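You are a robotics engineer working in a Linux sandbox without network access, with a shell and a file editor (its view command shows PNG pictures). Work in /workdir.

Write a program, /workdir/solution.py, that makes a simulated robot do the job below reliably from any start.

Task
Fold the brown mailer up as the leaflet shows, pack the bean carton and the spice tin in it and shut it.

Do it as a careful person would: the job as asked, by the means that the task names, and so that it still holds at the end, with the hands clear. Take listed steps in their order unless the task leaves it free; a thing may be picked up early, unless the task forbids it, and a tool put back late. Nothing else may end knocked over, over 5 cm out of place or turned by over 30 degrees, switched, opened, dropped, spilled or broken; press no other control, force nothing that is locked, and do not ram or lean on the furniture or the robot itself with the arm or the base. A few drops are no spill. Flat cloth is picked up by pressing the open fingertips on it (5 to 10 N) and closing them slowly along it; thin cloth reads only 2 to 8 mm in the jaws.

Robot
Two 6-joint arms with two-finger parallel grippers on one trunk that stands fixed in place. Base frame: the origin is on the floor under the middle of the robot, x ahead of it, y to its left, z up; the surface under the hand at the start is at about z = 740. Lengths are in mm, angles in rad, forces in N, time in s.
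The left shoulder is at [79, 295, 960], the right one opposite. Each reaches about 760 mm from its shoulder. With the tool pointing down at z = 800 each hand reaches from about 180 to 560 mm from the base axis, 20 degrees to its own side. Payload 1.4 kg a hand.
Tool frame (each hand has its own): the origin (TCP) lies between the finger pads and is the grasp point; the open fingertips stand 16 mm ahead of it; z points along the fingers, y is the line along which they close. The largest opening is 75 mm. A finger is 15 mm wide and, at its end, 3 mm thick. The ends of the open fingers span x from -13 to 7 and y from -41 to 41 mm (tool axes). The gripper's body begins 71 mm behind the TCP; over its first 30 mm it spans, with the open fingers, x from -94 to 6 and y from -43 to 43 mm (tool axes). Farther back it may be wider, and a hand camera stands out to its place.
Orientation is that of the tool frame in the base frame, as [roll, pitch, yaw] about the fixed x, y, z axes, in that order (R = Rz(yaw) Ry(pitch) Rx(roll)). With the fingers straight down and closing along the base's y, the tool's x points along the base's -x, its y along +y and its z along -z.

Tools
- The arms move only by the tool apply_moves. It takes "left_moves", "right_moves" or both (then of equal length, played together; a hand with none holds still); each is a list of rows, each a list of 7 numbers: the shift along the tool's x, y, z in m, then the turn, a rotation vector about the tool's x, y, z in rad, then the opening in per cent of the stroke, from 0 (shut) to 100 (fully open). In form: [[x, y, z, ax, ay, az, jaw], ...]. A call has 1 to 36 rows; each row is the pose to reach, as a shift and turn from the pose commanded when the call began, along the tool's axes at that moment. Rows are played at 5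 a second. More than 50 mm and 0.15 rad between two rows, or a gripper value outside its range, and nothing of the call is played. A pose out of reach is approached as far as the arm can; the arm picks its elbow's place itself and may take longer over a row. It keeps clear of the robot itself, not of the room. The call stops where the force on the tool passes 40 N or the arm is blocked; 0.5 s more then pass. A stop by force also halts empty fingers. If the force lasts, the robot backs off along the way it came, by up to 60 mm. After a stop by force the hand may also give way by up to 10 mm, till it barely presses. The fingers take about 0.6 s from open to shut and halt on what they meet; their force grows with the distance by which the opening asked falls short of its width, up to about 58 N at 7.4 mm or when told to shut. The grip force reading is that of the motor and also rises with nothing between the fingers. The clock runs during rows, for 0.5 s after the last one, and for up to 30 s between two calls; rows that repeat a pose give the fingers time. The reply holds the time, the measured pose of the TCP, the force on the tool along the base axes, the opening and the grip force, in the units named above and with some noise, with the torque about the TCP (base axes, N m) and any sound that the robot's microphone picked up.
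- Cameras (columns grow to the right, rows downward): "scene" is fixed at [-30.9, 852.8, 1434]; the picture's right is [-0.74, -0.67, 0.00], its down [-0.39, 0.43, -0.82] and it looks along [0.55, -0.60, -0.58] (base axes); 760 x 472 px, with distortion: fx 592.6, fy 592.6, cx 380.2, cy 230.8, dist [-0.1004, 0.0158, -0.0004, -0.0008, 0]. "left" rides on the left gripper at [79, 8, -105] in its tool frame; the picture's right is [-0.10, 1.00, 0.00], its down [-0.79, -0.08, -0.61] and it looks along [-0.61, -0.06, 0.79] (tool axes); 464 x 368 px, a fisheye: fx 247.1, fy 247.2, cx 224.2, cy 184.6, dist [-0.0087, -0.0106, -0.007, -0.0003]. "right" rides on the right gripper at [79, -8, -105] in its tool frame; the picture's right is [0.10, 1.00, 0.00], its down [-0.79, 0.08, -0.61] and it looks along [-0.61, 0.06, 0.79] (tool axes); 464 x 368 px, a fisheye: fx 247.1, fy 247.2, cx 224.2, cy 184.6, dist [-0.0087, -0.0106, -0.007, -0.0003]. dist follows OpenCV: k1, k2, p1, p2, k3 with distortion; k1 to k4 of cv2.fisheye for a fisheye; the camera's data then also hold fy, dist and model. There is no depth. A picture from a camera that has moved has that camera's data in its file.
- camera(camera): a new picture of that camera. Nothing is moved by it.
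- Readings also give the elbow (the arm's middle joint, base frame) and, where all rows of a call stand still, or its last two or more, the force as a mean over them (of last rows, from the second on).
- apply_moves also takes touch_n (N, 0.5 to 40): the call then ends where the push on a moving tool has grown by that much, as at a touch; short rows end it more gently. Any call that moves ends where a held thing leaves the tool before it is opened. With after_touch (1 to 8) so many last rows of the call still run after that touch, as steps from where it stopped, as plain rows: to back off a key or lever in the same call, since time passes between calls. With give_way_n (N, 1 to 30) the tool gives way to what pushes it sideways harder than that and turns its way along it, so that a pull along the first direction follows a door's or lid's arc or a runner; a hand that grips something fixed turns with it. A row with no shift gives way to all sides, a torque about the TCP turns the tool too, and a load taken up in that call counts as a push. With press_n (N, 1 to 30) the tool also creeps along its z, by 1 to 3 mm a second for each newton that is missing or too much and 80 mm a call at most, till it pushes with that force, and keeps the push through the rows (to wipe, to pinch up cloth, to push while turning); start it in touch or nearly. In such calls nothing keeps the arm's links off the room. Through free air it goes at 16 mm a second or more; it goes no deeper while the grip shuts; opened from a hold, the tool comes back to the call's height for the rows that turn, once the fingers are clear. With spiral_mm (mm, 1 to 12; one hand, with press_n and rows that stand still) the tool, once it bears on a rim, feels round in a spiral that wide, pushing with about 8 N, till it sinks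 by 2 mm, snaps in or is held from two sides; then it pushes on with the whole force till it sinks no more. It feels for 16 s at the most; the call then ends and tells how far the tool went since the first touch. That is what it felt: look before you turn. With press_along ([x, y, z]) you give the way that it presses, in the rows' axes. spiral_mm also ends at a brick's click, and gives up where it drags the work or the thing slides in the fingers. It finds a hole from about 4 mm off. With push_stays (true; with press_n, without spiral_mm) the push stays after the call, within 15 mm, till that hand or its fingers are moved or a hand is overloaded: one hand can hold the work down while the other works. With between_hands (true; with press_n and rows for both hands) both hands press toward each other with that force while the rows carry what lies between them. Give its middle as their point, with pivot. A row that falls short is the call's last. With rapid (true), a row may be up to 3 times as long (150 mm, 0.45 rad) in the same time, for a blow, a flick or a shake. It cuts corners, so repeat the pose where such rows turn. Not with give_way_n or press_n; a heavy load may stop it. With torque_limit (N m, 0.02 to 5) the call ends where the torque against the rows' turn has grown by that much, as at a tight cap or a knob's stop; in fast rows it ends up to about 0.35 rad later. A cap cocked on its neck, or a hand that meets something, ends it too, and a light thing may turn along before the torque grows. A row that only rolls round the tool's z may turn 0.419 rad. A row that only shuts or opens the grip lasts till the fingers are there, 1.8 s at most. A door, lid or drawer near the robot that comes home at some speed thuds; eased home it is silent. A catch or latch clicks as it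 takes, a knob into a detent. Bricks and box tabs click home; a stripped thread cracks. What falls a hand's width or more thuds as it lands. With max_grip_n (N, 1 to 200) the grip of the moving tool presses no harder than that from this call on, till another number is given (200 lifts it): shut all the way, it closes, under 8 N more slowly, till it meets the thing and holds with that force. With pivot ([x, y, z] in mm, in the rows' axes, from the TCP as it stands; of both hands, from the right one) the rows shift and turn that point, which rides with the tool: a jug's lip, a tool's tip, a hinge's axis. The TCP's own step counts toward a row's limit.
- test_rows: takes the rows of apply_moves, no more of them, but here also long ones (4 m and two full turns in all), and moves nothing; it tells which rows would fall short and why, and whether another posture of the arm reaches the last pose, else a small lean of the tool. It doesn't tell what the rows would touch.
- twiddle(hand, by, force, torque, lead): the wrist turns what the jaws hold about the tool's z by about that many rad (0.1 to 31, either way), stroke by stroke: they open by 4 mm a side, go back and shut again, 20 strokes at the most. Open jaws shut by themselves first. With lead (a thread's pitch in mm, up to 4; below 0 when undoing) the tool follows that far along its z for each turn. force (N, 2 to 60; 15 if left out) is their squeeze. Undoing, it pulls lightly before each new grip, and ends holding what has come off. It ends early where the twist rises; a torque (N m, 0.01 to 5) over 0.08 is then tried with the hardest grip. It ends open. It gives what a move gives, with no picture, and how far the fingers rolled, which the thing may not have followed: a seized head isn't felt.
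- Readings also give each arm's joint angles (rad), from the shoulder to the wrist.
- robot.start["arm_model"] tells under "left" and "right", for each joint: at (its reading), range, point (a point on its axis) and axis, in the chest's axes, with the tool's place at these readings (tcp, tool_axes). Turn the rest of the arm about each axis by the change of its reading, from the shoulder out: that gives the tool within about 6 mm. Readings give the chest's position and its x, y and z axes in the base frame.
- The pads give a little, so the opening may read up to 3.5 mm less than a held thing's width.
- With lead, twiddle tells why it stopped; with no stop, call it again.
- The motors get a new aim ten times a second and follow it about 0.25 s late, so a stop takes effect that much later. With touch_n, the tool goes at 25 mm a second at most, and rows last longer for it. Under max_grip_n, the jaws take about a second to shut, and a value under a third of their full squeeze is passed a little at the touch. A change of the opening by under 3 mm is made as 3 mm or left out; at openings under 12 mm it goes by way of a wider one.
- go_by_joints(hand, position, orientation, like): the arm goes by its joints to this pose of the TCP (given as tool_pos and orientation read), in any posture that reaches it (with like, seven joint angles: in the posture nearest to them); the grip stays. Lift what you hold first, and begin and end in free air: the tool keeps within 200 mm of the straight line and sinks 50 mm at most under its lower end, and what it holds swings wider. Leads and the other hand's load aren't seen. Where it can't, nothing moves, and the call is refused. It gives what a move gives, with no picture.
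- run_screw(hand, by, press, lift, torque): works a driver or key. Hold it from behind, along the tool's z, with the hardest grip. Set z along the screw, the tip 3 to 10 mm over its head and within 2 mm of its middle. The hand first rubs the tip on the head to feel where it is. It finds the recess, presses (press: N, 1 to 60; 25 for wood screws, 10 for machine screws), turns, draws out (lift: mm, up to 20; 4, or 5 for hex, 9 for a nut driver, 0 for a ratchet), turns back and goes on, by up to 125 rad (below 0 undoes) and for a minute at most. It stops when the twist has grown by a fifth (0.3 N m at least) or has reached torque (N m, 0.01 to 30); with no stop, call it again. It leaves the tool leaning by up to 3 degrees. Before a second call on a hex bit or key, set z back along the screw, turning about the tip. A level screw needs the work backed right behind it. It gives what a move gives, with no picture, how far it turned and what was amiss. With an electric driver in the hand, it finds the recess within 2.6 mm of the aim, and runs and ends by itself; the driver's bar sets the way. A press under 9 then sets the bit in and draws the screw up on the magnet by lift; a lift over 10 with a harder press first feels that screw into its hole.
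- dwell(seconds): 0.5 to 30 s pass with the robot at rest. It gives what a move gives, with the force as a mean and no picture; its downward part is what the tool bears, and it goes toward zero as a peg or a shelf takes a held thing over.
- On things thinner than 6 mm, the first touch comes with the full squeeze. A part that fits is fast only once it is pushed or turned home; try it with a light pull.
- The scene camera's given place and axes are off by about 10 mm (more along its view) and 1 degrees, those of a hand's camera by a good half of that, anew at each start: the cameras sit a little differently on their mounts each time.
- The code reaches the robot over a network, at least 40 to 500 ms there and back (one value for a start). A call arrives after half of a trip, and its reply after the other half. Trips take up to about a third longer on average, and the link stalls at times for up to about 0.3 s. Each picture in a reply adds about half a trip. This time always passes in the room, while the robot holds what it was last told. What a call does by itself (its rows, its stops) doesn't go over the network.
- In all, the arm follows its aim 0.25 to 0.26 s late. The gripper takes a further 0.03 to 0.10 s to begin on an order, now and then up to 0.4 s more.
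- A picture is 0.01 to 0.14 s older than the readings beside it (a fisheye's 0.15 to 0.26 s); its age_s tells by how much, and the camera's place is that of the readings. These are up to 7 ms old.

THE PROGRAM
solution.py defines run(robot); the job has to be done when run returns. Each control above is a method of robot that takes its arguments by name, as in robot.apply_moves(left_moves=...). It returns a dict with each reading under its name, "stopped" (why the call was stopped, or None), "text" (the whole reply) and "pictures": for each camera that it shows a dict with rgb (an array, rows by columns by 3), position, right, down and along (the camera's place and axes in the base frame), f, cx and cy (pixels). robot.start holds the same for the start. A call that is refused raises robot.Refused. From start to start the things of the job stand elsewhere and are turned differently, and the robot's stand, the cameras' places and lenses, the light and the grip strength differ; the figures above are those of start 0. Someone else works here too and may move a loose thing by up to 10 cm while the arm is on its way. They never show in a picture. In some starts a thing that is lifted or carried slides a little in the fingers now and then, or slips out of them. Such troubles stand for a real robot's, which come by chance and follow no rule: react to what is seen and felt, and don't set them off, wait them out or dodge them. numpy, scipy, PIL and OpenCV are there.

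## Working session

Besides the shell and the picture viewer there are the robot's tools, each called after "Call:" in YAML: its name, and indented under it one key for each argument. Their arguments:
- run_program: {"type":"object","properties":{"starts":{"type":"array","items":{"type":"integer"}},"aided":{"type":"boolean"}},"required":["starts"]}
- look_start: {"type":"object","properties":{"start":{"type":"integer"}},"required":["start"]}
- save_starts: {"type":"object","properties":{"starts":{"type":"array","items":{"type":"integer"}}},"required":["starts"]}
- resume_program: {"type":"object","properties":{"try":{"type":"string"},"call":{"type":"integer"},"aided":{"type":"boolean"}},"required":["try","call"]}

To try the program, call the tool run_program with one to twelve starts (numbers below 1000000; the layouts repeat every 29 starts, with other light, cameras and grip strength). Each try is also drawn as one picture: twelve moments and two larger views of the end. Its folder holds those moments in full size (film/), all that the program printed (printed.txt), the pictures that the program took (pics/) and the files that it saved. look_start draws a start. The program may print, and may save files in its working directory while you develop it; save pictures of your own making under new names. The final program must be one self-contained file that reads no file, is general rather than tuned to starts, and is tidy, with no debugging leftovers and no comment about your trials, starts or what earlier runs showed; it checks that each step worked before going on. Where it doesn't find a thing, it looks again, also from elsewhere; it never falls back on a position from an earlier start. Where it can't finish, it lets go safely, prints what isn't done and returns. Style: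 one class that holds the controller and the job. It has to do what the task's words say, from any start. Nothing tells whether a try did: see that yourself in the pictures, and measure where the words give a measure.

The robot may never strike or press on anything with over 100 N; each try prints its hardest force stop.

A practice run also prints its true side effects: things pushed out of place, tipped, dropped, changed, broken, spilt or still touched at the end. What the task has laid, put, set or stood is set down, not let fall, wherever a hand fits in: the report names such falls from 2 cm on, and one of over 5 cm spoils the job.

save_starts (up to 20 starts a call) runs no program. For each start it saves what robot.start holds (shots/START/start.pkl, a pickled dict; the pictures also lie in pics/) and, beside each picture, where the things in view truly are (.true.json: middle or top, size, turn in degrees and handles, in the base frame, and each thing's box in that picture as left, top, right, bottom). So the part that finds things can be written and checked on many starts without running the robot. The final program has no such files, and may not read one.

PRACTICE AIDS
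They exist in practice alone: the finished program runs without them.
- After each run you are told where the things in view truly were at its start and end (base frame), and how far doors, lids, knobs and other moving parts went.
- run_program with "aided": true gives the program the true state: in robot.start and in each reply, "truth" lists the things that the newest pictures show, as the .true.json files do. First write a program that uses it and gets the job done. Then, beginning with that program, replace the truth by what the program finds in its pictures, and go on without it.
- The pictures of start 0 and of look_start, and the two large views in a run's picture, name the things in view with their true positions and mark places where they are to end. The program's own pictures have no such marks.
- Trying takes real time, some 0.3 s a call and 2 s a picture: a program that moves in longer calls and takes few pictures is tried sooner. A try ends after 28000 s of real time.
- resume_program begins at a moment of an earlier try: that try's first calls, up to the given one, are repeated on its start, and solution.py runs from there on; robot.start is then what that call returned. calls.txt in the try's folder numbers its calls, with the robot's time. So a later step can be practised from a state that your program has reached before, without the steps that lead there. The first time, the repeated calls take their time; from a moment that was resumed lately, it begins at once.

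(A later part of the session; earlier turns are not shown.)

```bash
cd /workdir; ls; wc -l src/* dev/*; cat src/00_head.py src/10_model.py
```

```text
dev
mk.sh
pics
runs
shots
sol.py
solution.py
src
start0
tmp
    145 src/00_head.py
     96 src/10_model.py
    236 src/20_sight.py
    217 src/30_motion.py
     45 src/40_look.py
    182 src/50_job.py
    147 src/60_close.py
      0 dev/__pycache__
     63 dev/bot2.py
     49 dev/bot3.py
     65 dev/box.py
     56 dev/cal.py
     20 dev/coll.py
     17 dev/data.py
    141 dev/harness.py
    161 dev/lib.py
     15 dev/mont.py
    239 dev/ops.py
      4 dev/spheres.npy
     38 dev/vis.py
   1936 total
"""Folds a roll-end mailer up from its flat blank, packs a carton and a tin in it and shuts it.

Lengths are in mm, forces in N, angles in degrees (joint angles in rad). The mailer's own frame
lies on the table under the middle of its floor, y toward the lid and x toward its right side.
"""
import re
from collections import namedtuple
from types import SimpleNamespace

import cv2
import numpy as np
from numpy.lib.stride_tricks import sliding_window_view
from numpy.linalg import inv, norm
from scipy.linalg import block_diag
from scipy.ndimage import map_coordinates
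from scipy.spatial.transform import Rotation

HANDS = ('left', 'right')
TABLE = 740.0
UP = np.array([0.0, 0.0, 1.0])
TIP = np.array([5.0, 0.0, 16.0])                    # the fingertips' middle in the tool frame
STROKE = 75.0
JOINTS = [0, 1, 3, 4, 5, 6]                         # the readings that belong to real joints
STIFFNESS = np.array([300, 330, 330, 16, 16, 9.0])  # N m per rad
FRICTION = np.radians([.07, .3, .17, .8, .8, .7])   # how far a joint trails its command
SAG = np.radians([0, 0, 0, .45, 0, -.15])
WRIST = np.array([[88, 0, -122, 18], [-45, 0, -235, 48], [-112, 0, -175, 33], [-44, 0, -80, 50]])
TRUNK = 178                                         # the balls of WRIST stay ahead of this x

Way = namedtuple('Way', 'axes tip force gap')


class Snag(Exception):
    """A step has not worked."""


def vec(*values):
    return np.array(values, float)


def unit(v):
    return np.asarray(v, float) / norm(v)


def cos_sin(degrees):
    return np.cos(np.radians(degrees)), np.sin(np.radians(degrees))


def wrap(degrees):
    return (degrees + 180) % 360 - 180


def spin(vector):
    return cv2.Rodrigues(np.asarray(vector, float))[0]


def unspin(axes):
    return Rotation.from_matrix(axes).as_rotvec()


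def rx(degrees):
    return spin([np.radians(degrees), 0, 0])


def ry(degrees):
    return spin([0, np.radians(degrees), 0])


def rz(degrees):
    return spin([0, 0, np.radians(degrees)])


def pose(axes=np.eye(3), origin=(0, 0, 0)):
    matrix = np.eye(4)
    matrix[:3, :3], matrix[:3, 3] = axes, origin
    return matrix


def flat_pose(x, y, yaw):
    return pose(rz(yaw), (x, y, TABLE))


def yaw_of(frame):
    return np.degrees(np.arctan2(frame[1, 0], frame[0, 0]))


def twist(six):
    return pose(spin(six[3:]), six[:3])


def untwist(frame):
    return np.r_[frame[:3, 3], unspin(frame[:3, :3])]


def hinged(point, axis, degrees):
    axes = spin(np.radians(degrees) * np.asarray(axis, float))
    return pose(axes, point - axes @ point)


def apply(frame, points):
    return np.asarray(points, float) @ frame[:3, :3].T + frame[:3, 3]


def aim(azimuth, tilt):
    """Tool axes whose fingers lean by tilt from straight down toward the azimuth."""
    return rz(azimuth) @ ry(-tilt) @ np.diag([-1.0, 1, -1])


def shifted(way, step):
    return way._replace(tip=way.tip + step)


def blend(a, b, share):
    """The way that lies this share of the way from a to b."""
    return Way(a.axes @ spin(share * unspin(a.axes.T @ b.axes)),
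               *(u + share * (v - u) for u, v in zip(a[1:], b[1:])))


def forward(arm, q):
    """The tool's pose at these joint angles, and its Jacobian."""
    frame, axes, points = np.eye(4), [], []
    for axis, point, angle in zip(arm.axes, arm.points, q - arm.zero):
        axes.append(frame[:3, :3] @ axis)
        points.append(apply(frame, point))
        frame = frame @ hinged(point, axis, np.degrees(angle))
    frame = frame @ arm.tool
    return frame, np.r_[np.cross(axes, frame[:3, 3] - points).T, np.transpose(axes)]


def inverse(arm, way, q=None):
    """Joint angles that put the fingertips at the way, or None."""
    origin = way.tip - way.axes @ TIP
    if q is None:
        bearing = np.arctan2(*(origin - arm.points[0])[1::-1])
        q = vec(bearing * arm.axes[0, 2], .7, 1.4, 1, 1.57, 0)
    weight = vec(1, 1, 1, 200, 200, 200)
    for _ in range(60):
        frame, jacobian = forward(arm, q)
        error = weight * np.r_[origin - frame[:3, 3], unspin(way.axes @ frame[:3, :3].T)]
        if norm(error) < .05:
            return q
        jacobian = jacobian * weight[:, None]
        step = np.linalg.solve(jacobian.T @ jacobian + 25 * np.eye(6), jacobian.T @ error)
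        q = np.clip(q + step * min(1, .4 / np.abs(step).max()), *arm.limits.T)
    return None
def orthonormal(matrix):
    left, _, right = np.linalg.svd(matrix)
    return left @ right


def camera_pose(picture):
    axes = np.c_[picture['right'], picture['down'], picture['along']]
    return pose(orthonormal(axes), picture['position'])


def mirrored(outline):
    return [(-x, y) for x, y in outline[::-1]]


def make_panels():
    """Each panel's parent, a point and the axis of its hinge, and its outline in the blank."""
    middle = {
        'floor': (None, 0, [(103.3, -61.6), (103.3, 61.6)]),
        'front': ('floor', -61.6, [(10, -129), (100, -129), (100, -61.6)]),
        'back': ('floor', 61.7, [(100, 61.7), (100, 129.6)]),
        'lid': ('back', 129.6, [(92, 129.6), (92, 249.3)]),
        'tuck': ('lid', 249.3, [(86, 249.3), (86, 292), (81, 304), (69, 310.5)])}
    sides = {
        'front ear': ('front', 100, [(100, -128), (131, -125), (155.5, -112), (155.5, -67),
                                     (100, -66)]),
        'back ear': ('back', 100, [(100, 66), (155.5, 67), (155.5, 112), (131, 125), (100, 128)]),
        'wing': ('lid', 92, [(92, 133), (110, 140.2), (122.3, 149.5), (133.3, 161.5), (143, 174.8),
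                             (149, 185), (149, 222), (92, 243)]),
        'outer': ('floor', 103.3, [(103.3, -62), (171.3, -62), (171.3, 62), (103.3, 62)]),
        'ridge': ('outer', 171.3, [(171.3, -58.5), (178, -58.5), (178, 58.5), (171.3, 58.5)]),
        'inner': ('ridge', 178, [(178, -58.5), (242, -55.7), (242, -45), (245, -42), (245, -23),
                                 (242, -20), (242, 20), (245, 23), (245, 42), (242, 45),
                                 (242, 55.7), (178, 58.5)])}
    panels = {name: (parent, vec(0, y, 0), vec(np.sign(y), 0, 0), np.array(half + mirrored(half)))
              for name, (parent, y, half) in middle.items()}
    for name, (parent, x, outline) in sides.items():
        for side in (1, -1):
            panels[name, side] = ((parent, side) if parent in sides else parent,
                                  vec(side * x, 0, 0), vec(0, -side, 0),
                                  np.array(outline if side > 0 else mirrored(outline)))
    return panels


PANELS = make_panels()
HINGES = list(PANELS)[1:]
WALLS = {-1: 'front', 1: 'back'}
NOTCHES = {'front ear': ((163, -68), (173, -79)), 'back ear': ((163, 68), (173, 79)),
           'wing': ((122, 137), (140, 143)), 'tuck': ((94, 250), (106, 258))}


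def panel_frames(folds):
    """Each panel's middle plane in the mailer's frame."""
    frames = {'floor': pose(origin=1.5 * UP)}
    for name in HINGES:
        parent, point, axis, _ = PANELS[name]
        frames[name] = frames[parent] @ hinged(point, axis, folds[name])
    return frames


def between(start, goal):
    """Poses on the table that lead from the start to the goal in small steps."""
    turn = wrap(yaw_of(goal) - yaw_of(start))
    count = 1 + int(max(norm(goal[:3, 3] - start[:3, 3]), 3.5 * abs(turn)) / 14)
    return [pose(rz(turn * share) @ start[:3, :3], (start + share * (goal - start))[:3, 3])
            for share in np.linspace(0, 1, count + 1)]


def notch_track(notch, frames):
    """Where a fingertip goes that enters a notch and rides in it through the frames."""
    name, side = notch
    inside, outside = (vec(side * x, y, 0) for x, y in NOTCHES[name])
    return np.array([apply(frames[0], outside), *[apply(frame, inside) for frame in frames]])


def across(lean, tilt=10):
    """Fingers that close along the mailer's y, leaning to its front by lean and to its left."""
    return rx(-lean) @ aim(180, tilt)


def along(lean, tilt):
    """Fingers that close along the mailer's x, leaning to its left by lean and to its back."""
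    return ry(lean) @ aim(90, tilt)


def in_plane(slant):
    """Fingers that straddle the lid or the tuck from above, slanting in from its right side."""
    return rz(-slant) @ rx(90)


Item = namedtuple('Item', 'name size hand tilt berth lean squeeze')
ITEMS = (Item('spice tin', (76, 50, 18), 'right', 35, (57, 4, 90), -9, 16),
         Item('bean carton', (110, 55, 23), 'left', 22, (-29, 17, 0), 17, 11))

Flap = namedtuple('Flap', 'name spot slants push lean')
WING = Flap(('wing', 1), (134, 181), (55, 72), 4, 9)
TUCK = Flap('tuck', (30, 296), (45, 45), 6.5, 6)wc: dev/__pycache__: Is a directory
```

```bash
cd /workdir; cat src/20_sight.py src/40_look.py
```

```text
def sampled(corners, step=4.0):
    """Points along a closed outline."""
    corners = np.c_[corners, np.zeros(len(corners))][:, :3]
    sides = []
    for a, b in zip(corners, np.roll(corners, -1, 0)):
        count = int(np.ceil(norm(b - a) / step))
        sides.append(a + np.outer(np.arange(count) + .5, b - a) / count)
    return np.concatenate(sides)


def shape_of(outlines, thickness=0, step=4.0):
    """Faces for the edge search: points along their outlines, and the face that owns each."""
    rims = [sampled(outline, step) for outline in outlines]
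    owners = np.repeat(np.arange(len(rims)), [len(rim) for rim in rims])
    return Shape(np.concatenate(rims), owners, thickness)


def block(length, width, height):
    corners = vec(length, width) / 2 * [(1, 1), (-1, 1), (-1, -1), (1, -1)]
    sides = [[(*a, 0), (*b, 0), (*b, height), (*a, height)]
             for a, b in zip(corners, np.roll(corners, 1, 0))]
    return shape_of([[(*corner, height) for corner in corners], *sides], step=2.5)


def finger_outline(side):
    """A finger of the open hand as its camera sees it."""
    inner = [(-42.6, 0, -40), (-22.2, 0, -10), (-15.4, 0, 0), (-11, 0, 5), (-3.5, 0, 12),
             (5, 0, 16.3)]
    outer = [(5, 2, 16.3), (6.5, 2.95, 14.5), (6.5, 4.8, 5), (6.5, 7.3, -10), (6.5, 10.9, -20),
             (6.5, 23.4, -50), (6.5, 24.85, -56)]
    return (np.array(inner + outer) + [0, STROKE / 2, 0]) * [1, side, 1]


Shape = namedtuple('Shape', 'points owners thickness')
Match = namedtuple('Match', 'shape normals targets tried')
BLANK = [outline for *_, outline in PANELS.values()]
MAILER = shape_of(BLANK, 3)
FINGERS = shape_of([finger_outline(1), finger_outline(-1)], step=2)
WOBBLE = vec(.6, .6, .6, .002, .002, .002)      # how far one picture's camera may be off
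MOUNT_SPREAD = vec(5, 5, 5, .008, .008, .008)
ARM_SPREAD = np.r_[np.radians([.6, .7, .7, 3.5, 1.5, 2.5]), 2.5, 2.5, 2.5, MOUNT_SPREAD, 2.5, 1.5, 1.5, .004]
HOME = np.radians([-6, 6, 99, 76, 90, -6])      # a posture in which the readings are nearly true
SURVEY = ((310, 330, 960, 0, 0), (400, 330, 1010, 0, 20), (420, 110, 1000, -10, 20),
          (330, 100, 930, -20, -5), (400, 60, 844, -90, 0), (300, 20, 834, 0, 10),
          (420, 100, 854, 20, -15), (350, 30, 864, -70, -5), (300, 250, 900, 60, 0))


def project(lens, points):
    """Pixels of points that are given in the frame of a fisheye camera."""
    radius = np.hypot(points[..., 0], points[..., 1]) + 1e-9
    angle = np.arctan2(radius, points[..., 2])
    focus, column, row, *bends = lens
    bend = np.polyval([*bends[::-1], 1], np.minimum(angle, 1.2) ** 2)
    return points[..., :2] * (focus * angle * bend / radius)[..., None] + [column, row]


def lookup(image, pixels, outside=np.nan):
    return map_coordinates(image, [pixels[..., 1], pixels[..., 0]], order=1, cval=outside)


def ramp(values, low, high):
    return np.clip((values - low) / (high - low), 0, 1)


def placed(shape, frames):
    frames = np.asarray(frames)[np.minimum(shape.owners, len(frames) - 1)]
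    return np.einsum('nij,nj->ni', frames[:, :3, :3], shape.points) + frames[:, :3, 3]


def painted(size, outlines):
    mask = np.zeros(size, np.uint8)
    for outline in outlines:
        cv2.fillPoly(mask, [np.int32(outline * 16)], 1, shift=4)
    return mask


def split(shape, values):
    return np.split(values, np.flatnonzero(np.diff(shape.owners)) + 1)


def hand_mask(size, lens, mount, gap):
    """The pixels that the camera's own hand hides."""
    finger = np.array([(7, 0, 17), (7, 4, 17), (-4, 0, 13), (-16, 0, 0), (-46, 0, -40),
                       (-94, 0, -57), (7, 26, -56), (7, 0, -56)]) + [0, gap / 2, 0]
    body = np.array([(x, y, z) for x in (7, -94) for y in (-55, 55) for z in (-56, -200)])
    hulls = []
    for corners in (finger, finger * [1, -1, 1], body):
        shares = np.linspace(0, .5, 4)[:, None, None, None]
        points = (shares * corners + (1 - shares) * corners[:, None]).reshape(-1, 3)
        hulls.append(cv2.convexHull(np.float32(project(lens, apply(inv(mount), points))))[:, 0])
    return cv2.dilate(painted(size, hulls), np.ones((7, 7))) > 0


def tones(rgb):
    """How warm, how red and how light each pixel is."""
    red, green, blue = cv2.split(np.log(cv2.GaussianBlur(np.float32(rgb), (0, 0), .7) + 4))
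    return np.array([red - blue, red - green, (red + green + blue) / 3])


def likeness(view, colour):
    """How much each pixel looks like the colour, from 0 to 1; not a number where it is hidden."""
    warm, red, light = view.tones
    cream = ramp(warm, .03, .22) * ramp(red, .15, .1)
    blue = ramp(warm, -.1, -.35)
    share = {'brown': ramp(warm, .03, .39) * ramp(red, .5, .35), 'red': ramp(red, .15, .6),
             'cream': cream, 'blue': blue, 'carton': np.maximum(cream, blue)}[colour]
    dark = (light < np.percentile(light, 80) - .8) & (share < .5)
    return np.where(view.hidden | dark | (light < 2.8), np.nan, share)


def match_edges(image, shape, lens, frames, window):
    """Find the shape's silhouette in the image, within the window of where the frames put it."""
    points = placed(shape, frames)
    pixels = project(lens, points)
    outlines = split(shape, pixels)
    normals = []
    for outline in outlines:
        run = (np.roll(outline, -1, 0) - np.roll(outline, 1, 0))[:, ::-1] * [1, -1]
        normals.append(run / (norm(run, axis=1)[:, None] + 1e-9) * np.sign((run * outline).sum()))
    normals = np.concatenate(normals)
    steps = np.eye(4, 3, -1)[3] * shape.thickness / 2
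    shift = ((project(lens, placed(shape._replace(points=shape.points + steps), frames)) - pixels)
             * normals).sum(1)
    pixels = pixels + np.abs(shift)[:, None] * normals
    mask = np.float32(painted(image.shape, outlines))
    clear = lookup(mask, pixels[:, None] + normals[:, None] * vec(2, 3.5, 5)[:, None], 1).max(1) < .3
    offsets = np.arange(-window - 2.5, window + 2.6, .5)
    profile = lookup(image, pixels[clear, None] + normals[clear, None] * offsets[:, None])
    fall = sliding_window_view(profile, 11, 1) @ vec(1, 1, 1, 1, 1, 0, -1, -1, -1, -1, -1) / 5
    tried = np.isfinite(fall[:, 2 * window]).sum()
    fall, offsets = np.nan_to_num(fall, nan=-1), offsets[5:-5]
    best = np.clip((fall * (1 - .3 * np.abs(offsets) / window)).argmax(1), 1, len(offsets) - 2)
    before, peak, after = (fall[np.arange(len(best)), best + step] for step in (-1, 0, 1))
    found = (peak > .35) & (np.minimum(before, after) > 0) & (peak > np.maximum(before, after) - .02)
    offset = offsets[best] + np.clip(.25 * (after - before) / np.maximum(2 * peak - before - after, 1e-6), -.5, .5)
    kept = np.flatnonzero(clear)[found]
    edges = Shape(shape.points[kept] + np.sign(shift[kept])[:, None] * steps, shape.owners[kept], 0)
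    return Match(edges, normals[kept], (pixels * normals).sum(1)[kept] + offset[found], tried)


def misfit(match, lens, frames):
    return (project(lens, placed(match.shape, frames)) * match.normals).sum(1) - match.targets


def fit_edges(sights, arrange, spreads, windows):
    """The corrections with which shapes best meet their edges in the images.

    A sight is an image and a shape. From corrections of about the size of the spreads, arrange
    gives each sight's lens and its frames in the camera. Also gives the share of edges that agree.
    """
    def setups(scaled):
        return [(lens, twist(wobble * WOBBLE) @ np.asarray(frames)) for (lens, frames), wobble in
                zip(arrange(scaled[:count] * spreads), scaled[count:].reshape(-1, 6))]

    def misfits(scaled):
        return np.concatenate([misfit(match, *setup) for match, setup in zip(matches, setups(scaled))])

    count = len(spreads)
    scaled = np.zeros(count + 6 * len(sights))
    nudges = block_diag(np.eye(count), np.tile(np.eye(6), len(sights))) / 100
    for window in windows:
        matches = [match_edges(*sight, *setup, window) for sight, setup in zip(sights, setups(scaled))]
        errors = misfits(scaled)
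        slopes = np.array([misfits(scaled + nudge) - errors for nudge in nudges]).T * 100
        ends = np.cumsum([len(match.targets) for match in matches])[:-1]
        slopes = np.c_[slopes[:, :count], block_diag(*np.split(slopes[:, count:], ends))]
        step, scatter = np.zeros(len(scaled)), max(.5, window / 5)
        for width in (3, 2, 1, 1):
            left = errors + slopes @ step
            weighted = slopes.T / (4 * scatter ** 2 * (1 + (left / width / scatter) ** 2))
            step = -np.linalg.solve(weighted @ slopes + np.eye(len(step)), weighted @ errors + scaled)
        scaled = scaled + step
    fit_edges.last = scaled, left
    return scaled[:count] * spreads, (np.abs(left) < 1).sum() / max(40, sum(m.tried for m in matches))


PLAN = np.stack(np.meshgrid(np.arange(120, 900, 4.0), np.arange(-680, 640, 4.0), indexing='ij'), -1)


def from_above(view, image, height=0):
    """The image drawn onto the plan of the table."""
    points = np.dstack([PLAN, np.full(PLAN.shape[:2], TABLE + height)])
    return lookup(image, project(view.lens, apply(inv(view.camera), points)))


def plan_evidence(views, colour, height=0):
    """From 1 where the plan has the colour to -1 where it has not."""
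    seen = np.array([from_above(view, likeness(view, colour), height) for view in views])
    return np.nansum(2 * ramp(seen, .4, .8) - 1, 0) / np.maximum(np.isfinite(seen).sum(0), 1)


def search_plan(layers):
    """The pose at which outlines best cover their evidence, and how well, from 0 to 1."""
    half = int(max(np.abs(np.concatenate(outlines)).max() for _, outlines in layers) / 3.4) + 5
    best = -np.inf, None
    for yaw in range(0, 360, 5):
        score = 0
        for evidence, outlines in layers:
            turned = [(outline @ rz(yaw)[:2, :2].T / 4 + half)[:, ::-1] for outline in outlines]
            inside = painted((2 * half + 1,) * 2, turned)
            ring = cv2.dilate(inside, np.ones((9, 9))) - cv2.dilate(inside, np.ones((3, 3)))
            kernel = (inside / inside.sum() - ring / ring.sum()) / 2 / len(layers)
            score = score + cv2.filter2D(evidence, -1, kernel, borderType=cv2.BORDER_CONSTANT)
        if score.max() > best[0]:
            best = score.max(), flat_pose(*PLAN.reshape(-1, 2)[score.argmax()], yaw)
    return best[::-1]


def nudged(frame, x, y, yaw):
    return pose(rz(yaw) @ frame[:3, :3], frame[:3, 3] + (x, y, 0))


def finger_sight(views):
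    light = np.median([view.tones[2] for view in views], 0)
    return -2 * np.exp(light - np.percentile(light, 80)), FINGERS


def table_tone(views):
    """The warmth and redness of the grey table in these views."""
    warm, red, light = (np.array([from_above(view, np.where(view.hidden, np.nan, view.tones[index]))
                                  for view in views]) for index in range(3))
    table = light > np.nanmedian(light)
    return vec(np.percentile(warm[table], 40), np.percentile(red[table], 40), 0)


def corrected(arm, change):
    """The arm with corrections to its joints' zeros, its place, its camera's mount and its lens."""
    bias, offset, mount, lens = np.split(change, [6, 9, 15])
    offset = offset + (forward(arm, HOME + arm.bias)[0] - forward(arm, HOME + arm.bias + bias)[0])[:3, 3]
    return SimpleNamespace(**{**vars(arm), 'bias': arm.bias + bias, 'offset': arm.offset + offset,
                              'shift': arm.offset + offset, 'mount': twist(mount) @ arm.mount,
                              'lens': arm.lens + np.r_[lens, 0, 0, 0]})


def camera_at(arm, q):
    return pose(origin=arm.offset) @ forward(arm, q + arm.bias)[0] @ arm.mount

    # ---- Looking

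    def view(self, hand):
        """A picture from the hand at rest."""
        self.call('dwell', seconds=.5)
        return self.develop(SimpleNamespace(hand=hand, rgb=self.picture(hand)['rgb'],
                                            q=self.read_joints(hand), gap=self.read_gap(hand)))

    def develop(self, view):
        """Give the view its camera's pose and its colours, as far as the hand is known."""
        arm = self.arms[view.hand]
        view.lens, view.camera = arm.lens, camera_at(arm, view.q)
        view.hidden = hand_mask(view.rgb.shape[:2], arm.lens, arm.mount, view.gap)
        view.tones = tones(view.rgb) - arm.grey[:, None, None]
        return view

    def calibrate(self, views):
        """Learn from views of the flat blank where it lies and where the hands truly are."""
        def arms_with(change):
            return {hand: corrected(self.arms[hand], own)
                    for hand, own in zip(HANDS, np.split(change[3:], 2))}

        def arrange(change):
            arms, blank = arms_with(change), nudged(box, *change[:3]) @ pose(origin=1.5 * UP)
            return ([(arm.lens, [inv(arm.mount)]) for arm in arms.values()]
                    + [(arms[view.hand].lens, [inv(camera_at(arms[view.hand], view.q)) @ blank])
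                       for view in views])

        sights = []
        for hand, arm in self.arms.items():
            own = [view for view in views if view.hand == hand]
            sights.append(finger_sight(own))
            change, _ = fit_edges(sights[-1:], lambda change: [(arm.lens, [inv(twist(change) @ arm.mount)])],
                                  MOUNT_SPREAD, (28, 14, 7, 3))
            arm.mount = twist(change) @ arm.mount
            arm.grey = arm.grey + table_tone([self.develop(view) for view in own])
        views = [self.develop(view) for view in views]
        box, self.score = search_plan([(plan_evidence(views, 'brown'), BLANK)])
        self.first = box
        sights += [(likeness(view, 'brown'), MAILER) for view in views]
        change, agreed = fit_edges(sights, arrange, np.r_[30, 30, 6, ARM_SPREAD, ARM_SPREAD],
                                   (36, 24, 16, 10, 6, 3, 3))
        self.box, self.arms = nudged(box, *change[:3]), arms_with(change)
        return agreed
```

```bash
cd /workdir; cat src/30_motion.py src/50_job.py
```

```text
class Packer:
    """The controller and the job."""

    def __init__(self, robot):
        self.robot = robot
        self.reply = robot.start
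        self.arms = {hand: self.new_arm(hand) for hand in HANDS}
        self.box = np.eye(4)
        self.folds = dict.fromkeys(HINGES, 0.0)
        self.clicks = 0
        self.pinned = None
        self.assign('right')

    # ---- Arms

    def new_arm(self, hand):
        model, chest = self.reply['arm_model'][hand], vec(*self.reply['chest position'])
        read, picture = self.read_pose(hand), self.reply['pictures'][hand]
        arm = SimpleNamespace(
            zero=np.array(model['at'])[JOINTS], limits=np.array(model['range'])[JOINTS],
            points=np.array(model['point'])[JOINTS] + chest,
            axes=np.array([unit(model['axis'][joint]) for joint in JOINTS]),
            tool=pose(orthonormal(np.transpose(model['tool_axes'])), model['tcp'] + chest),
            mount=inv(read) @ camera_pose(picture), grey=np.zeros(3),
            lens=vec(picture['f'], picture['cx'], picture['cy'], *picture['dist']),
            bias=np.zeros(6), offset=np.zeros(3), shift=np.zeros(3), drift=np.zeros(6), told=read)
        arm.q = arm.pull = self.read_joints(hand)
        arm.way = Way(read[:3, :3], apply(read, TIP), np.zeros(3), STROKE)
        return arm

    def read_pose(self, hand):
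        axes = Rotation.from_euler('xyz', self.reply[hand + '_orientation']).as_matrix()
        return pose(axes, self.reply[hand + '_tool_pos'])

    def read_joints(self, hand):
        return np.array(self.reply[hand + '_joint angles'])[JOINTS]

    def read_force(self, hand):
        return np.array(self.reply.get(hand + '_mean force', self.reply[hand + '_wrist_force']))

    def read_gap(self, hand):
        return self.reply[hand + '_finger_gap']

    def tool_pose(self, hand):
        """Where the tool truly is, as far as is known."""
        arm = self.arms[hand]
        return pose(origin=arm.shift) @ forward(arm, self.read_joints(hand) + arm.bias)[0]

    def call(self, control, **arguments):
        self.reply = getattr(self.robot, control)(**arguments)
        self.clicks += self.reply['text'].count('click')
        return self.reply

    def picture(self, camera):
        return self.robot.camera(camera=camera)['pictures'][camera]

    def reaches(self, hand, way, margin=.2):
        """Whether the hand gets to the way well within its joints' ranges and off the trunk."""
        arm = self.arms[hand]
        if ((WRIST[:, :3] - TIP) @ way.axes[0] + way.tip[0] - WRIST[:, 3]).min() < TRUNK:
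            return False
        q = inverse(arm, way)
        return q is not None and np.abs(arm.limits.T - q).min() > margin

    def command(self, arm, way):
        """The pose to ask of the soft joints so that the tips get to the way with its force."""
        q = inverse(arm, way, arm.q)
        if q is None:
            raise Snag('a pose is out of reach')
        wrench = np.r_[way.force, np.cross(way.axes @ TIP, way.force)]
        pull = q + forward(arm, q)[1].T @ wrench / 1000 / STIFFNESS
        arm.drift = np.clip(arm.drift + (pull - arm.pull) / (.4 * FRICTION), -1, 1)
        arm.q, arm.pull, arm.way = q, pull, way
        return forward(arm, pull - arm.bias + SAG + FRICTION * arm.drift)[0]

    def settle(self, hand):
        """Take the place where the hand has got to as its aim."""
        arm = self.arms[hand]
        arm.q = arm.pull = self.read_joints(hand) + arm.bias
        frame = forward(arm, arm.q)[0]
        arm.way = Way(frame[:3, :3], apply(frame, TIP), np.zeros(3), arm.way.gap)

    def legs(self, ways):
        """Per leg of the ways, each moving hand's aim; a pin answers the working hand's push."""
        last = {hand: self.arms[hand].way for hand in HANDS}
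        for index in range(max(map(len, ways.values()))):
            leg = {}
            for hand, path in ways.items():
                way = path[min(index, len(path) - 1)]
                leg[hand] = way._replace(tip=way.tip - self.arms[hand].shift,
                                         gap=last[hand].gap if way.gap is None else way.gap)
            if self.pinned and self.helper not in ways:
                answer = leg[self.worker].force * [-.6, -.6, 0] - self.pinned * UP
                leg[self.helper] = last[self.helper]._replace(force=answer)
            last.update(leg)
            yield leg

    def play(self, ways, step=30, hold=0, **options):
        """Move the hands through their ways together, by at most step a row."""
        rows = []
        for leg in self.legs(ways):
            starts = {hand: self.arms[hand].way for hand in leg}
            count = max(max(norm(b.tip - a.tip) / step, norm(unspin(a.axes.T @ b.axes)) / .13,
                            norm(b.force - a.force) / 5, .5)
                        for a, b in zip(starts.values(), leg.values()))
            for share in np.linspace(0, 1, int(np.ceil(count - .01)) + 1)[1:]:
                row = {}
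                for hand in leg:
                    way = blend(starts[hand], leg[hand], share)
                    row[hand] = self.command(self.arms[hand], way), way.gap
                rows += self.bridge(rows[-1] if rows else None, row)
        rows += rows[-1:] * hold
        while rows:
            rows = self.bridge(None, rows[0]) + rows[1:]
            rows = rows[self.send(rows[:36], options):]

    def bridge(self, before, row):
        """The row, after as many rows as the controller needs between it and the one before."""
        starts = {hand: before[hand][0] if before else self.arms[hand].told for hand in row}
        steps = {hand: untwist(inv(starts[hand]) @ row[hand][0]) for hand in row}
        count = 1 + int(max(max(norm(s[:3]) / 48, norm(s[3:]) / .145) for s in steps.values()))
        return [{hand: (starts[hand] @ twist(steps[hand] * index / count), row[hand][1])
                 for hand in row} for index in range(1, count + 1)]

    def send(self, rows, options):
        """Play rows of poses and gaps; gives how many were played."""
        moves = {}
        for hand in rows[0]:
            back = inv(self.arms[hand].told)
            moves[hand + '_moves'] = [
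                (untwist(back @ row[hand][0]) / [1000, 1000, 1000, 1, 1, 1]).tolist()
                + [float(np.clip(100 * row[hand][1] / STROKE, 0, 100))] for row in rows]
            self.arms[hand].told = rows[-1][hand][0]
        reply = self.call('apply_moves', **moves, **options)
        if not reply['stopped'] and 'out of reach' not in reply['text']:
            return len(rows)
        for hand in HANDS:
            self.arms[hand].told = self.read_pose(hand)
        slipped = re.search(r'row (\d+).*held thing left', reply['text'])
        if slipped:
            return max(1, int(slipped[1]))
        for hand in HANDS:
            self.settle(hand)
        self.pinned = None
        raise Snag(reply['stopped'] or 'a pose is out of reach')

    def jump(self, hand, way):
        """Go to a way in free air by the joints."""
        arm = self.arms[hand]
        way = way._replace(tip=way.tip - arm.shift, gap=arm.way.gap)
        q = inverse(arm, way)
        if q is None:
            raise Snag('a pose is out of reach')
        arm.q = q
        told = self.command(arm, way)
        self.call('go_by_joints', hand=hand, position=told[:3, 3].tolist(),
                  orientation=Rotation.from_matrix(told[:3, :3]).as_euler('xyz').tolist(),
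                  like=np.insert(q, 2, 0).tolist())
        arm.told = told

    # ---- Moves in the mailer's frame

    def assign(self, worker, side=1):
        """Name the working hand; with side -1 all ways are mirrored to the mailer's left."""
        self.worker, self.helper = worker, HANDS[worker == 'left']
        self.mirror = vec(side, 1, 1)

    def way(self, axes, tip, force=(0, 0, 0), gap=None):
        frame = self.box[:3, :3] * self.mirror
        return Way(frame @ axes * self.mirror[[1, 0, 2]], apply(self.box, tip * self.mirror),
                   frame @ force, gap)

    def work(self, *ways, **options):
        self.play({self.worker: ways}, **options)

    def help(self, *ways, **options):
        self.play({self.helper: ways}, **options)

    def tip(self, hand):
        return apply(inv(self.box) @ self.tool_pose(hand), TIP) * self.mirror

    def land(self, hand, way):
        """Lower the fingertips onto the surface on which the way lies, and learn their height."""
        self.play({hand: [way._replace(tip=way.tip + 7 * UP)]})
        for depth in range(-3, 16, 2):
            self.play({hand: [way._replace(tip=way.tip - depth * UP)]}, step=3, hold=1)
            height = apply(self.tool_pose(hand), TIP)[2] - way.tip[2]
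            push = self.read_force(hand)[2]
            if push > 9 or (push > 4.5 and height + depth > 2.5):
                self.arms[hand].shift = self.arms[hand].shift - (height + .07 * push) * UP
                return
        raise Snag('the fingers have met no surface')

    def bear_down(self, hand, way, push):
        """Press the fingertips on a surface; gives the force to ask for that push."""
        arm = self.arms[hand]
        self.land(hand, way)
        self.settle(hand)
        anchor = arm.way._replace(tip=arm.way.tip + arm.shift)
        self.play({hand: [anchor._replace(force=-.6 * push * UP)]}, hold=1)
        asked = push * np.clip(.6 * push / max(self.read_force(hand)[2], 1), .5, 1.5)
        self.play({hand: [anchor._replace(force=-asked * UP)]}, hold=1)
        return asked

    def pin(self, axes, x, y, push=20):
        """Hold the mailer's floor down with the helping hand while the other one works."""
        self.help(self.way(axes, (x, y, 22), gap=0))
        self.pinned = self.bear_down(self.helper, self.way(axes, (x, y, 3)), push)

    def let_up(self, hand, height=25):
        arm = self.arms[hand]
        eased = arm.way._replace(tip=arm.way.tip + arm.shift, force=np.zeros(3))
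        self.play({hand: [eased, eased._replace(tip=eased.tip + height * UP)]})

    def unpin(self, height=25):
        self.pinned = None
        self.let_up(self.helper, height)

    # ---- Moving the blank

    def slide(self, notches, goal, push=7):
        """Push the blank to the goal between two fingertips that stand in opposite notches."""
        ways = {}
        for hand, notch in zip(HANDS, notches):
            track = notch_track(notch, between(self.box, goal))
            axes = self.leaning(hand, track)
            self.jump(hand, Way(axes, track[0] + 50 * UP, np.zeros(3), None))
            self.play({hand: [Way(axes, track[0] + 20 * UP, np.zeros(3), 0)]})
            self.land(hand, Way(axes, track[0], np.zeros(3), 0))
            ways[hand] = [Way(axes, tip, push * (.7 * step / max(norm(step), 2) - UP), 0)
                          for tip, step in zip(track[1:], np.diff(track, axis=0))]
        for first in [0, *range(1, len(track) - 1, 3)]:
            self.play({hand: ways[hand][first:first + (3 if first else 1)] for hand in HANDS})
            for hand in HANDS:
                self.arms[hand].shift[2] -= apply(self.tool_pose(hand), TIP)[2] - TABLE + .4
        for hand in HANDS:
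            self.let_up(hand, 60)

    def leaning(self, hand, track):
        """Tool axes, leaning in from the hand's side, with which it can follow the track."""
        for tilt in (10, 20, 30):
            for azimuth in (55, 35, 75, 15, 95):
                axes = aim(azimuth if hand == 'right' else -azimuth, tilt)
                if all(self.reaches(hand, Way(axes, tip, 0, 0)) for tip in
                       (track[0] + 50 * UP, *track[::3], track[-1], track[-1] + 60 * UP)):
                    return axes

    # ---- Folding

    def pry(self, axes, edge, inward, hinge, push, lift, upto, follow=0):
        """Raise a panel that lies flat by the friction of a fingertip pushed against its edge."""
        edge, inward, hinge = vec(*edge, 0), vec(*inward, 0), vec(*hinge, 0)
        before = edge - 10 * inward
        self.work(self.way(axes, before + 25 * UP, gap=0))
        self.land(self.worker, self.way(axes, before))
        self.work(self.way(axes, before + 1.5 * UP), self.way(axes, edge + 3 * inward + UP),
                  step=5, hold=1)
        self.work(*[self.way(axes, edge + 3 * inward - UP, share * push * inward - 3 * UP)
                    for share in (0, 0, .33, .67, 1)], hold=1)
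        ways = []
        for angle in range(0, upto + 1, 2):
            swing = hinged(hinge, np.cross(UP, inward), angle)
            point = apply(swing, edge + .5 * UP)
            force = swing[:3, :3] @ (push * inward + lift * min(1, angle / 18) * UP)
            turned = spin(follow * unspin(swing[:3, :3])) @ axes
            ways.append(self.way(turned, point + 3 * inward, force))
        self.work(*ways)
        held = (self.tip(self.worker) - point) @ inward < 20
        self.work(self.way(turned, point - 8 * inward + 5 * UP),
                  self.way(turned, before + (point[2] + 5) * UP), step=20)
        return held

    def on_wall(self, end, angle, reach=56, depth=4.5, force=1):
        """A way with the fingertips at the outer face of the back (end 1) or the front wall."""
        c, s = cos_sin(angle)
        outward, inward = vec(0, end * c, s), vec(0, -end * s, c)
        tip = vec(22 * (end < 0), end * 61.7, 1.5) + reach * outward - depth * inward
        if end > 0:
            axes = across(np.interp(angle, [70, 150], [57, 20]), np.interp(angle, [65, 110], [28, 12]))
        else:
            axes = across(np.interp(angle, [20, 90, 145], [0, -35, -48]), 15)
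        return self.way(axes, np.maximum(tip, (-np.inf, -np.inf, 1)), force * 370 / reach * inward)

    def wall_angle(self, end):
        """The angle of a wall, as told by the fingertips that press on it."""
        _, y, z = self.tip(self.worker) - vec(0, end * 61.7, 1.5)
        return np.degrees(np.arctan2(z, end * y) - np.arcsin(4 / np.hypot(y, z)))

    def press_wall(self, end, angle, target):
        """Press a wall on from this angle till it is at the target, then let it spring back."""
        for _ in range(8):
            short = target - self.wall_angle(end)
            if short < 1.5 or norm(self.read_force(self.worker)) > 24:
                break
            angles = angle + np.linspace(0, min(7, short + 1), 4)[1:]
            self.work(*[self.on_wall(end, a) for a in angles], hold=1)
            angle = angles[-1]
        self.work(*[self.on_wall(end, a, force=np.interp(a, [.6 * target, target], [0, .8]))
                    for a in np.arange(self.wall_angle(end), .55 * target, -10)],
                  self.on_wall(end, 70, 70, 25, 0))

    def crease_wall(self, end, target):
        rest = self.folds[WALLS[end]]
        self.work(self.on_wall(end, min(70, rest), 56, 20, 0),
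                  *[self.on_wall(end, a, force=np.interp(a, [rest, 125], [0, 1]))
                    for a in np.linspace(rest, target - 12, 12)], hold=1)
        self.press_wall(end, target - 12, target)

    def raise_back(self):
        axes = across(57, 28)
        self.work(self.way(axes, (0, 335, 60)))
        self.land(self.worker, self.way(axes, (0, 330, 0)))
        self.work(self.way(axes, (0, 330, 2)), self.way(axes, (0, 265, 2)), step=12, hold=1)
        lift = [self.on_wall(1, a, 200 + .4 * a, np.interp(a, [0, 30, 55], [14, 10, 3]),
                             np.interp(a, [5, 25], [0, 1])) for a in range(4, 65, 4)]
        reach_in = [self.on_wall(1, a, reach, force=0)
                    for a, reach in ((62, 170), (50, 130), (30, 90), (18, 56))]
        sweep = [self.on_wall(1, a, force=np.interp(a, [30, 60], [0, 1])) for a in range(24, 127, 6)]
        self.work(*lift, *reach_in, *sweep, hold=1)
        self.press_wall(1, 126, 136)

    def raise_front(self):
        def under(angle):
            c, s = cos_sin(angle)
            tip = vec(22, -67.8 - 67.4 * c - 1.5 * s, max(.5, 67.4 * s - 1.5 * c - 11.5))
            force = (np.interp(angle, [10, 28], [0, 5.6]) * vec(0, s, c)
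                     + np.interp(angle, [40, 80], [9, 0]) * vec(0, c, -s))
            axes = across(np.interp(angle, [20, 90], [0, -35]), 15)
            return blend(self.way(axes, tip, force, 0), self.on_wall(-1, angle)._replace(gap=0),
                         np.interp(angle, [85, 110], [0, 1]))

        start = self.folds['front']
        self.work(shifted(under(start), self.box[:3, :3] @ (0, -10, 1))._replace(force=np.zeros(3)), step=8)
        self.work(*[under(a) for a in [start, *np.arange(start, 116, 6)]], hold=1)
        self.press_wall(-1, 112, 105)

    def carry(self, goal):
        """Slide the half-folded mailer to the goal by its front wall."""
        c, s = cos_sin(self.folds['front'])
        grip, axes = vec(25, -61.6 - 42 * c, 42 * s), across(0, 15)
        self.work(self.way(axes, grip + 70 * UP, gap=36), self.way(axes, grip), hold=1)
        self.work(self.way(axes, grip, gap=0), hold=3, max_grip_n=20)
        self.settle(self.worker)
        held = inv(self.box) @ pose(self.arms[self.worker].way.axes, self.arms[self.worker].way.tip + self.arms[self.worker].shift + 3 * UP)
        ways = [Way((frame @ held)[:3, :3], (frame @ held)[:3, 3], np.zeros(3), 0)
                for frame in between(self.box, goal)]
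        self.work(*ways, hold=2)
        self.box = goal
        self.work(ways[-1]._replace(tip=ways[-1].tip - 3 * UP, gap=36), hold=3, max_grip_n=200)
        self.let_up(self.worker, 70)

    def fold_ear(self, end, target):
        """Sweep the front (end -1) or the back ear in and past square, low over the floor."""
        axes = aim(135, 47) @ rz(106) if end > 0 else aim(160, 52) @ rz(76)

        def behind(angle):
            c, s = cos_sin(angle)
            return self.way(axes, (100 + 44 * c + 5 * s, end * (64 - 44 * s + 6 * c), 17))

        self.work(self.way(axes, (205, end * 110, 70), gap=0), self.way(axes, (190, end * 110, 17)),
                  self.way(axes, (140, end * 110, 17)))
        self.work(*[behind(a) for a in [*range(-20, target, 20), target]], step=12, hold=1)
        self.work(behind(110), self.way(axes, (130, end * 10, 25)), self.way(axes, (205, end * 10, 70)))

    def roll_side(self):
        """Raise a side wall, roll its inner wall over the ears and press the tabs home."""
        def finger(x, z, lean, force=(0, 0, 0), gap=0):
            return self.way(along(lean, 25), vec(x, -8, z) + ry(lean) @ (gap / 2, 0, 0), force, gap)

        def on_outer(angle):
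            c, s = cos_sin(angle)
            reach, depth = np.interp(angle, [30, 70], [118, 110]), np.interp(angle, [20, 45], [12, 3])
            return finger(103.3 + reach * c + depth * s, max(3, 1.5 + reach * s - depth * c), 58,
                          2.2 * vec(-s, 0, c), np.interp(angle, [45, 90], [0, 58]))

        def on_inner(angle):
            c, s = cos_sin(angle)
            x, z = 103.3 - 42 * s + 3 * c, 69.5 + 42 * c + 3 * s
            return finger(x, z, min(58, np.degrees(np.arctan2(z - 55, 111 - x))),
                          np.interp(angle, [70, 110], [5, 3]) * vec(-c * (c > 0), 0, -s),
                          min(58, np.hypot(z - 55, 111 - x)))

        self.work(finger(262, 30, 30), finger(262, 6, 58), finger(222, 4, 58))
        self.work(*[on_outer(a) for a in range(10, 91, 10)], step=15)
        self.work(*[on_inner(a) for a in range(10, 71, 15)], step=12)
        self.work(*[on_inner(a) for a in range(80, 111, 10)], step=12)
        self.work(finger(68, 40, 0, -3 * UP, 43), finger(76, 24, 0, -3 * UP, 36), step=8, hold=1)
        self.work(finger(76, 24, 0, gap=36)._replace(gap=0), hold=4, max_grip_n=25)
        axes, clicks = along(0, 46), self.clicks
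        self.work(self.way(along(0, 25), (100, -8, 24)), hold=2)
        self.work(self.way(along(0, 25), (100, -8, 24), gap=15), hold=2, max_grip_n=200)
        self.work(self.way(axes, (100, 28, 24)), step=8)
        self.work(self.way(axes, (100, 28, 24), gap=10), hold=5)
        for z in (18, 13, 9, 5, 2, -1, -4):
            self.work(self.way(axes, (100, 28, z)), step=2, hold=1)
            if self.clicks >= clicks + 2 or self.read_force(self.worker)[2] > 33:
                break
        self.work(self.way(axes, (100, 28, 20)), self.way(axes, (100, 28, 20), gap=36), hold=2)
        self.work(self.way(along(0, 25), (100, -8, 110)))
```

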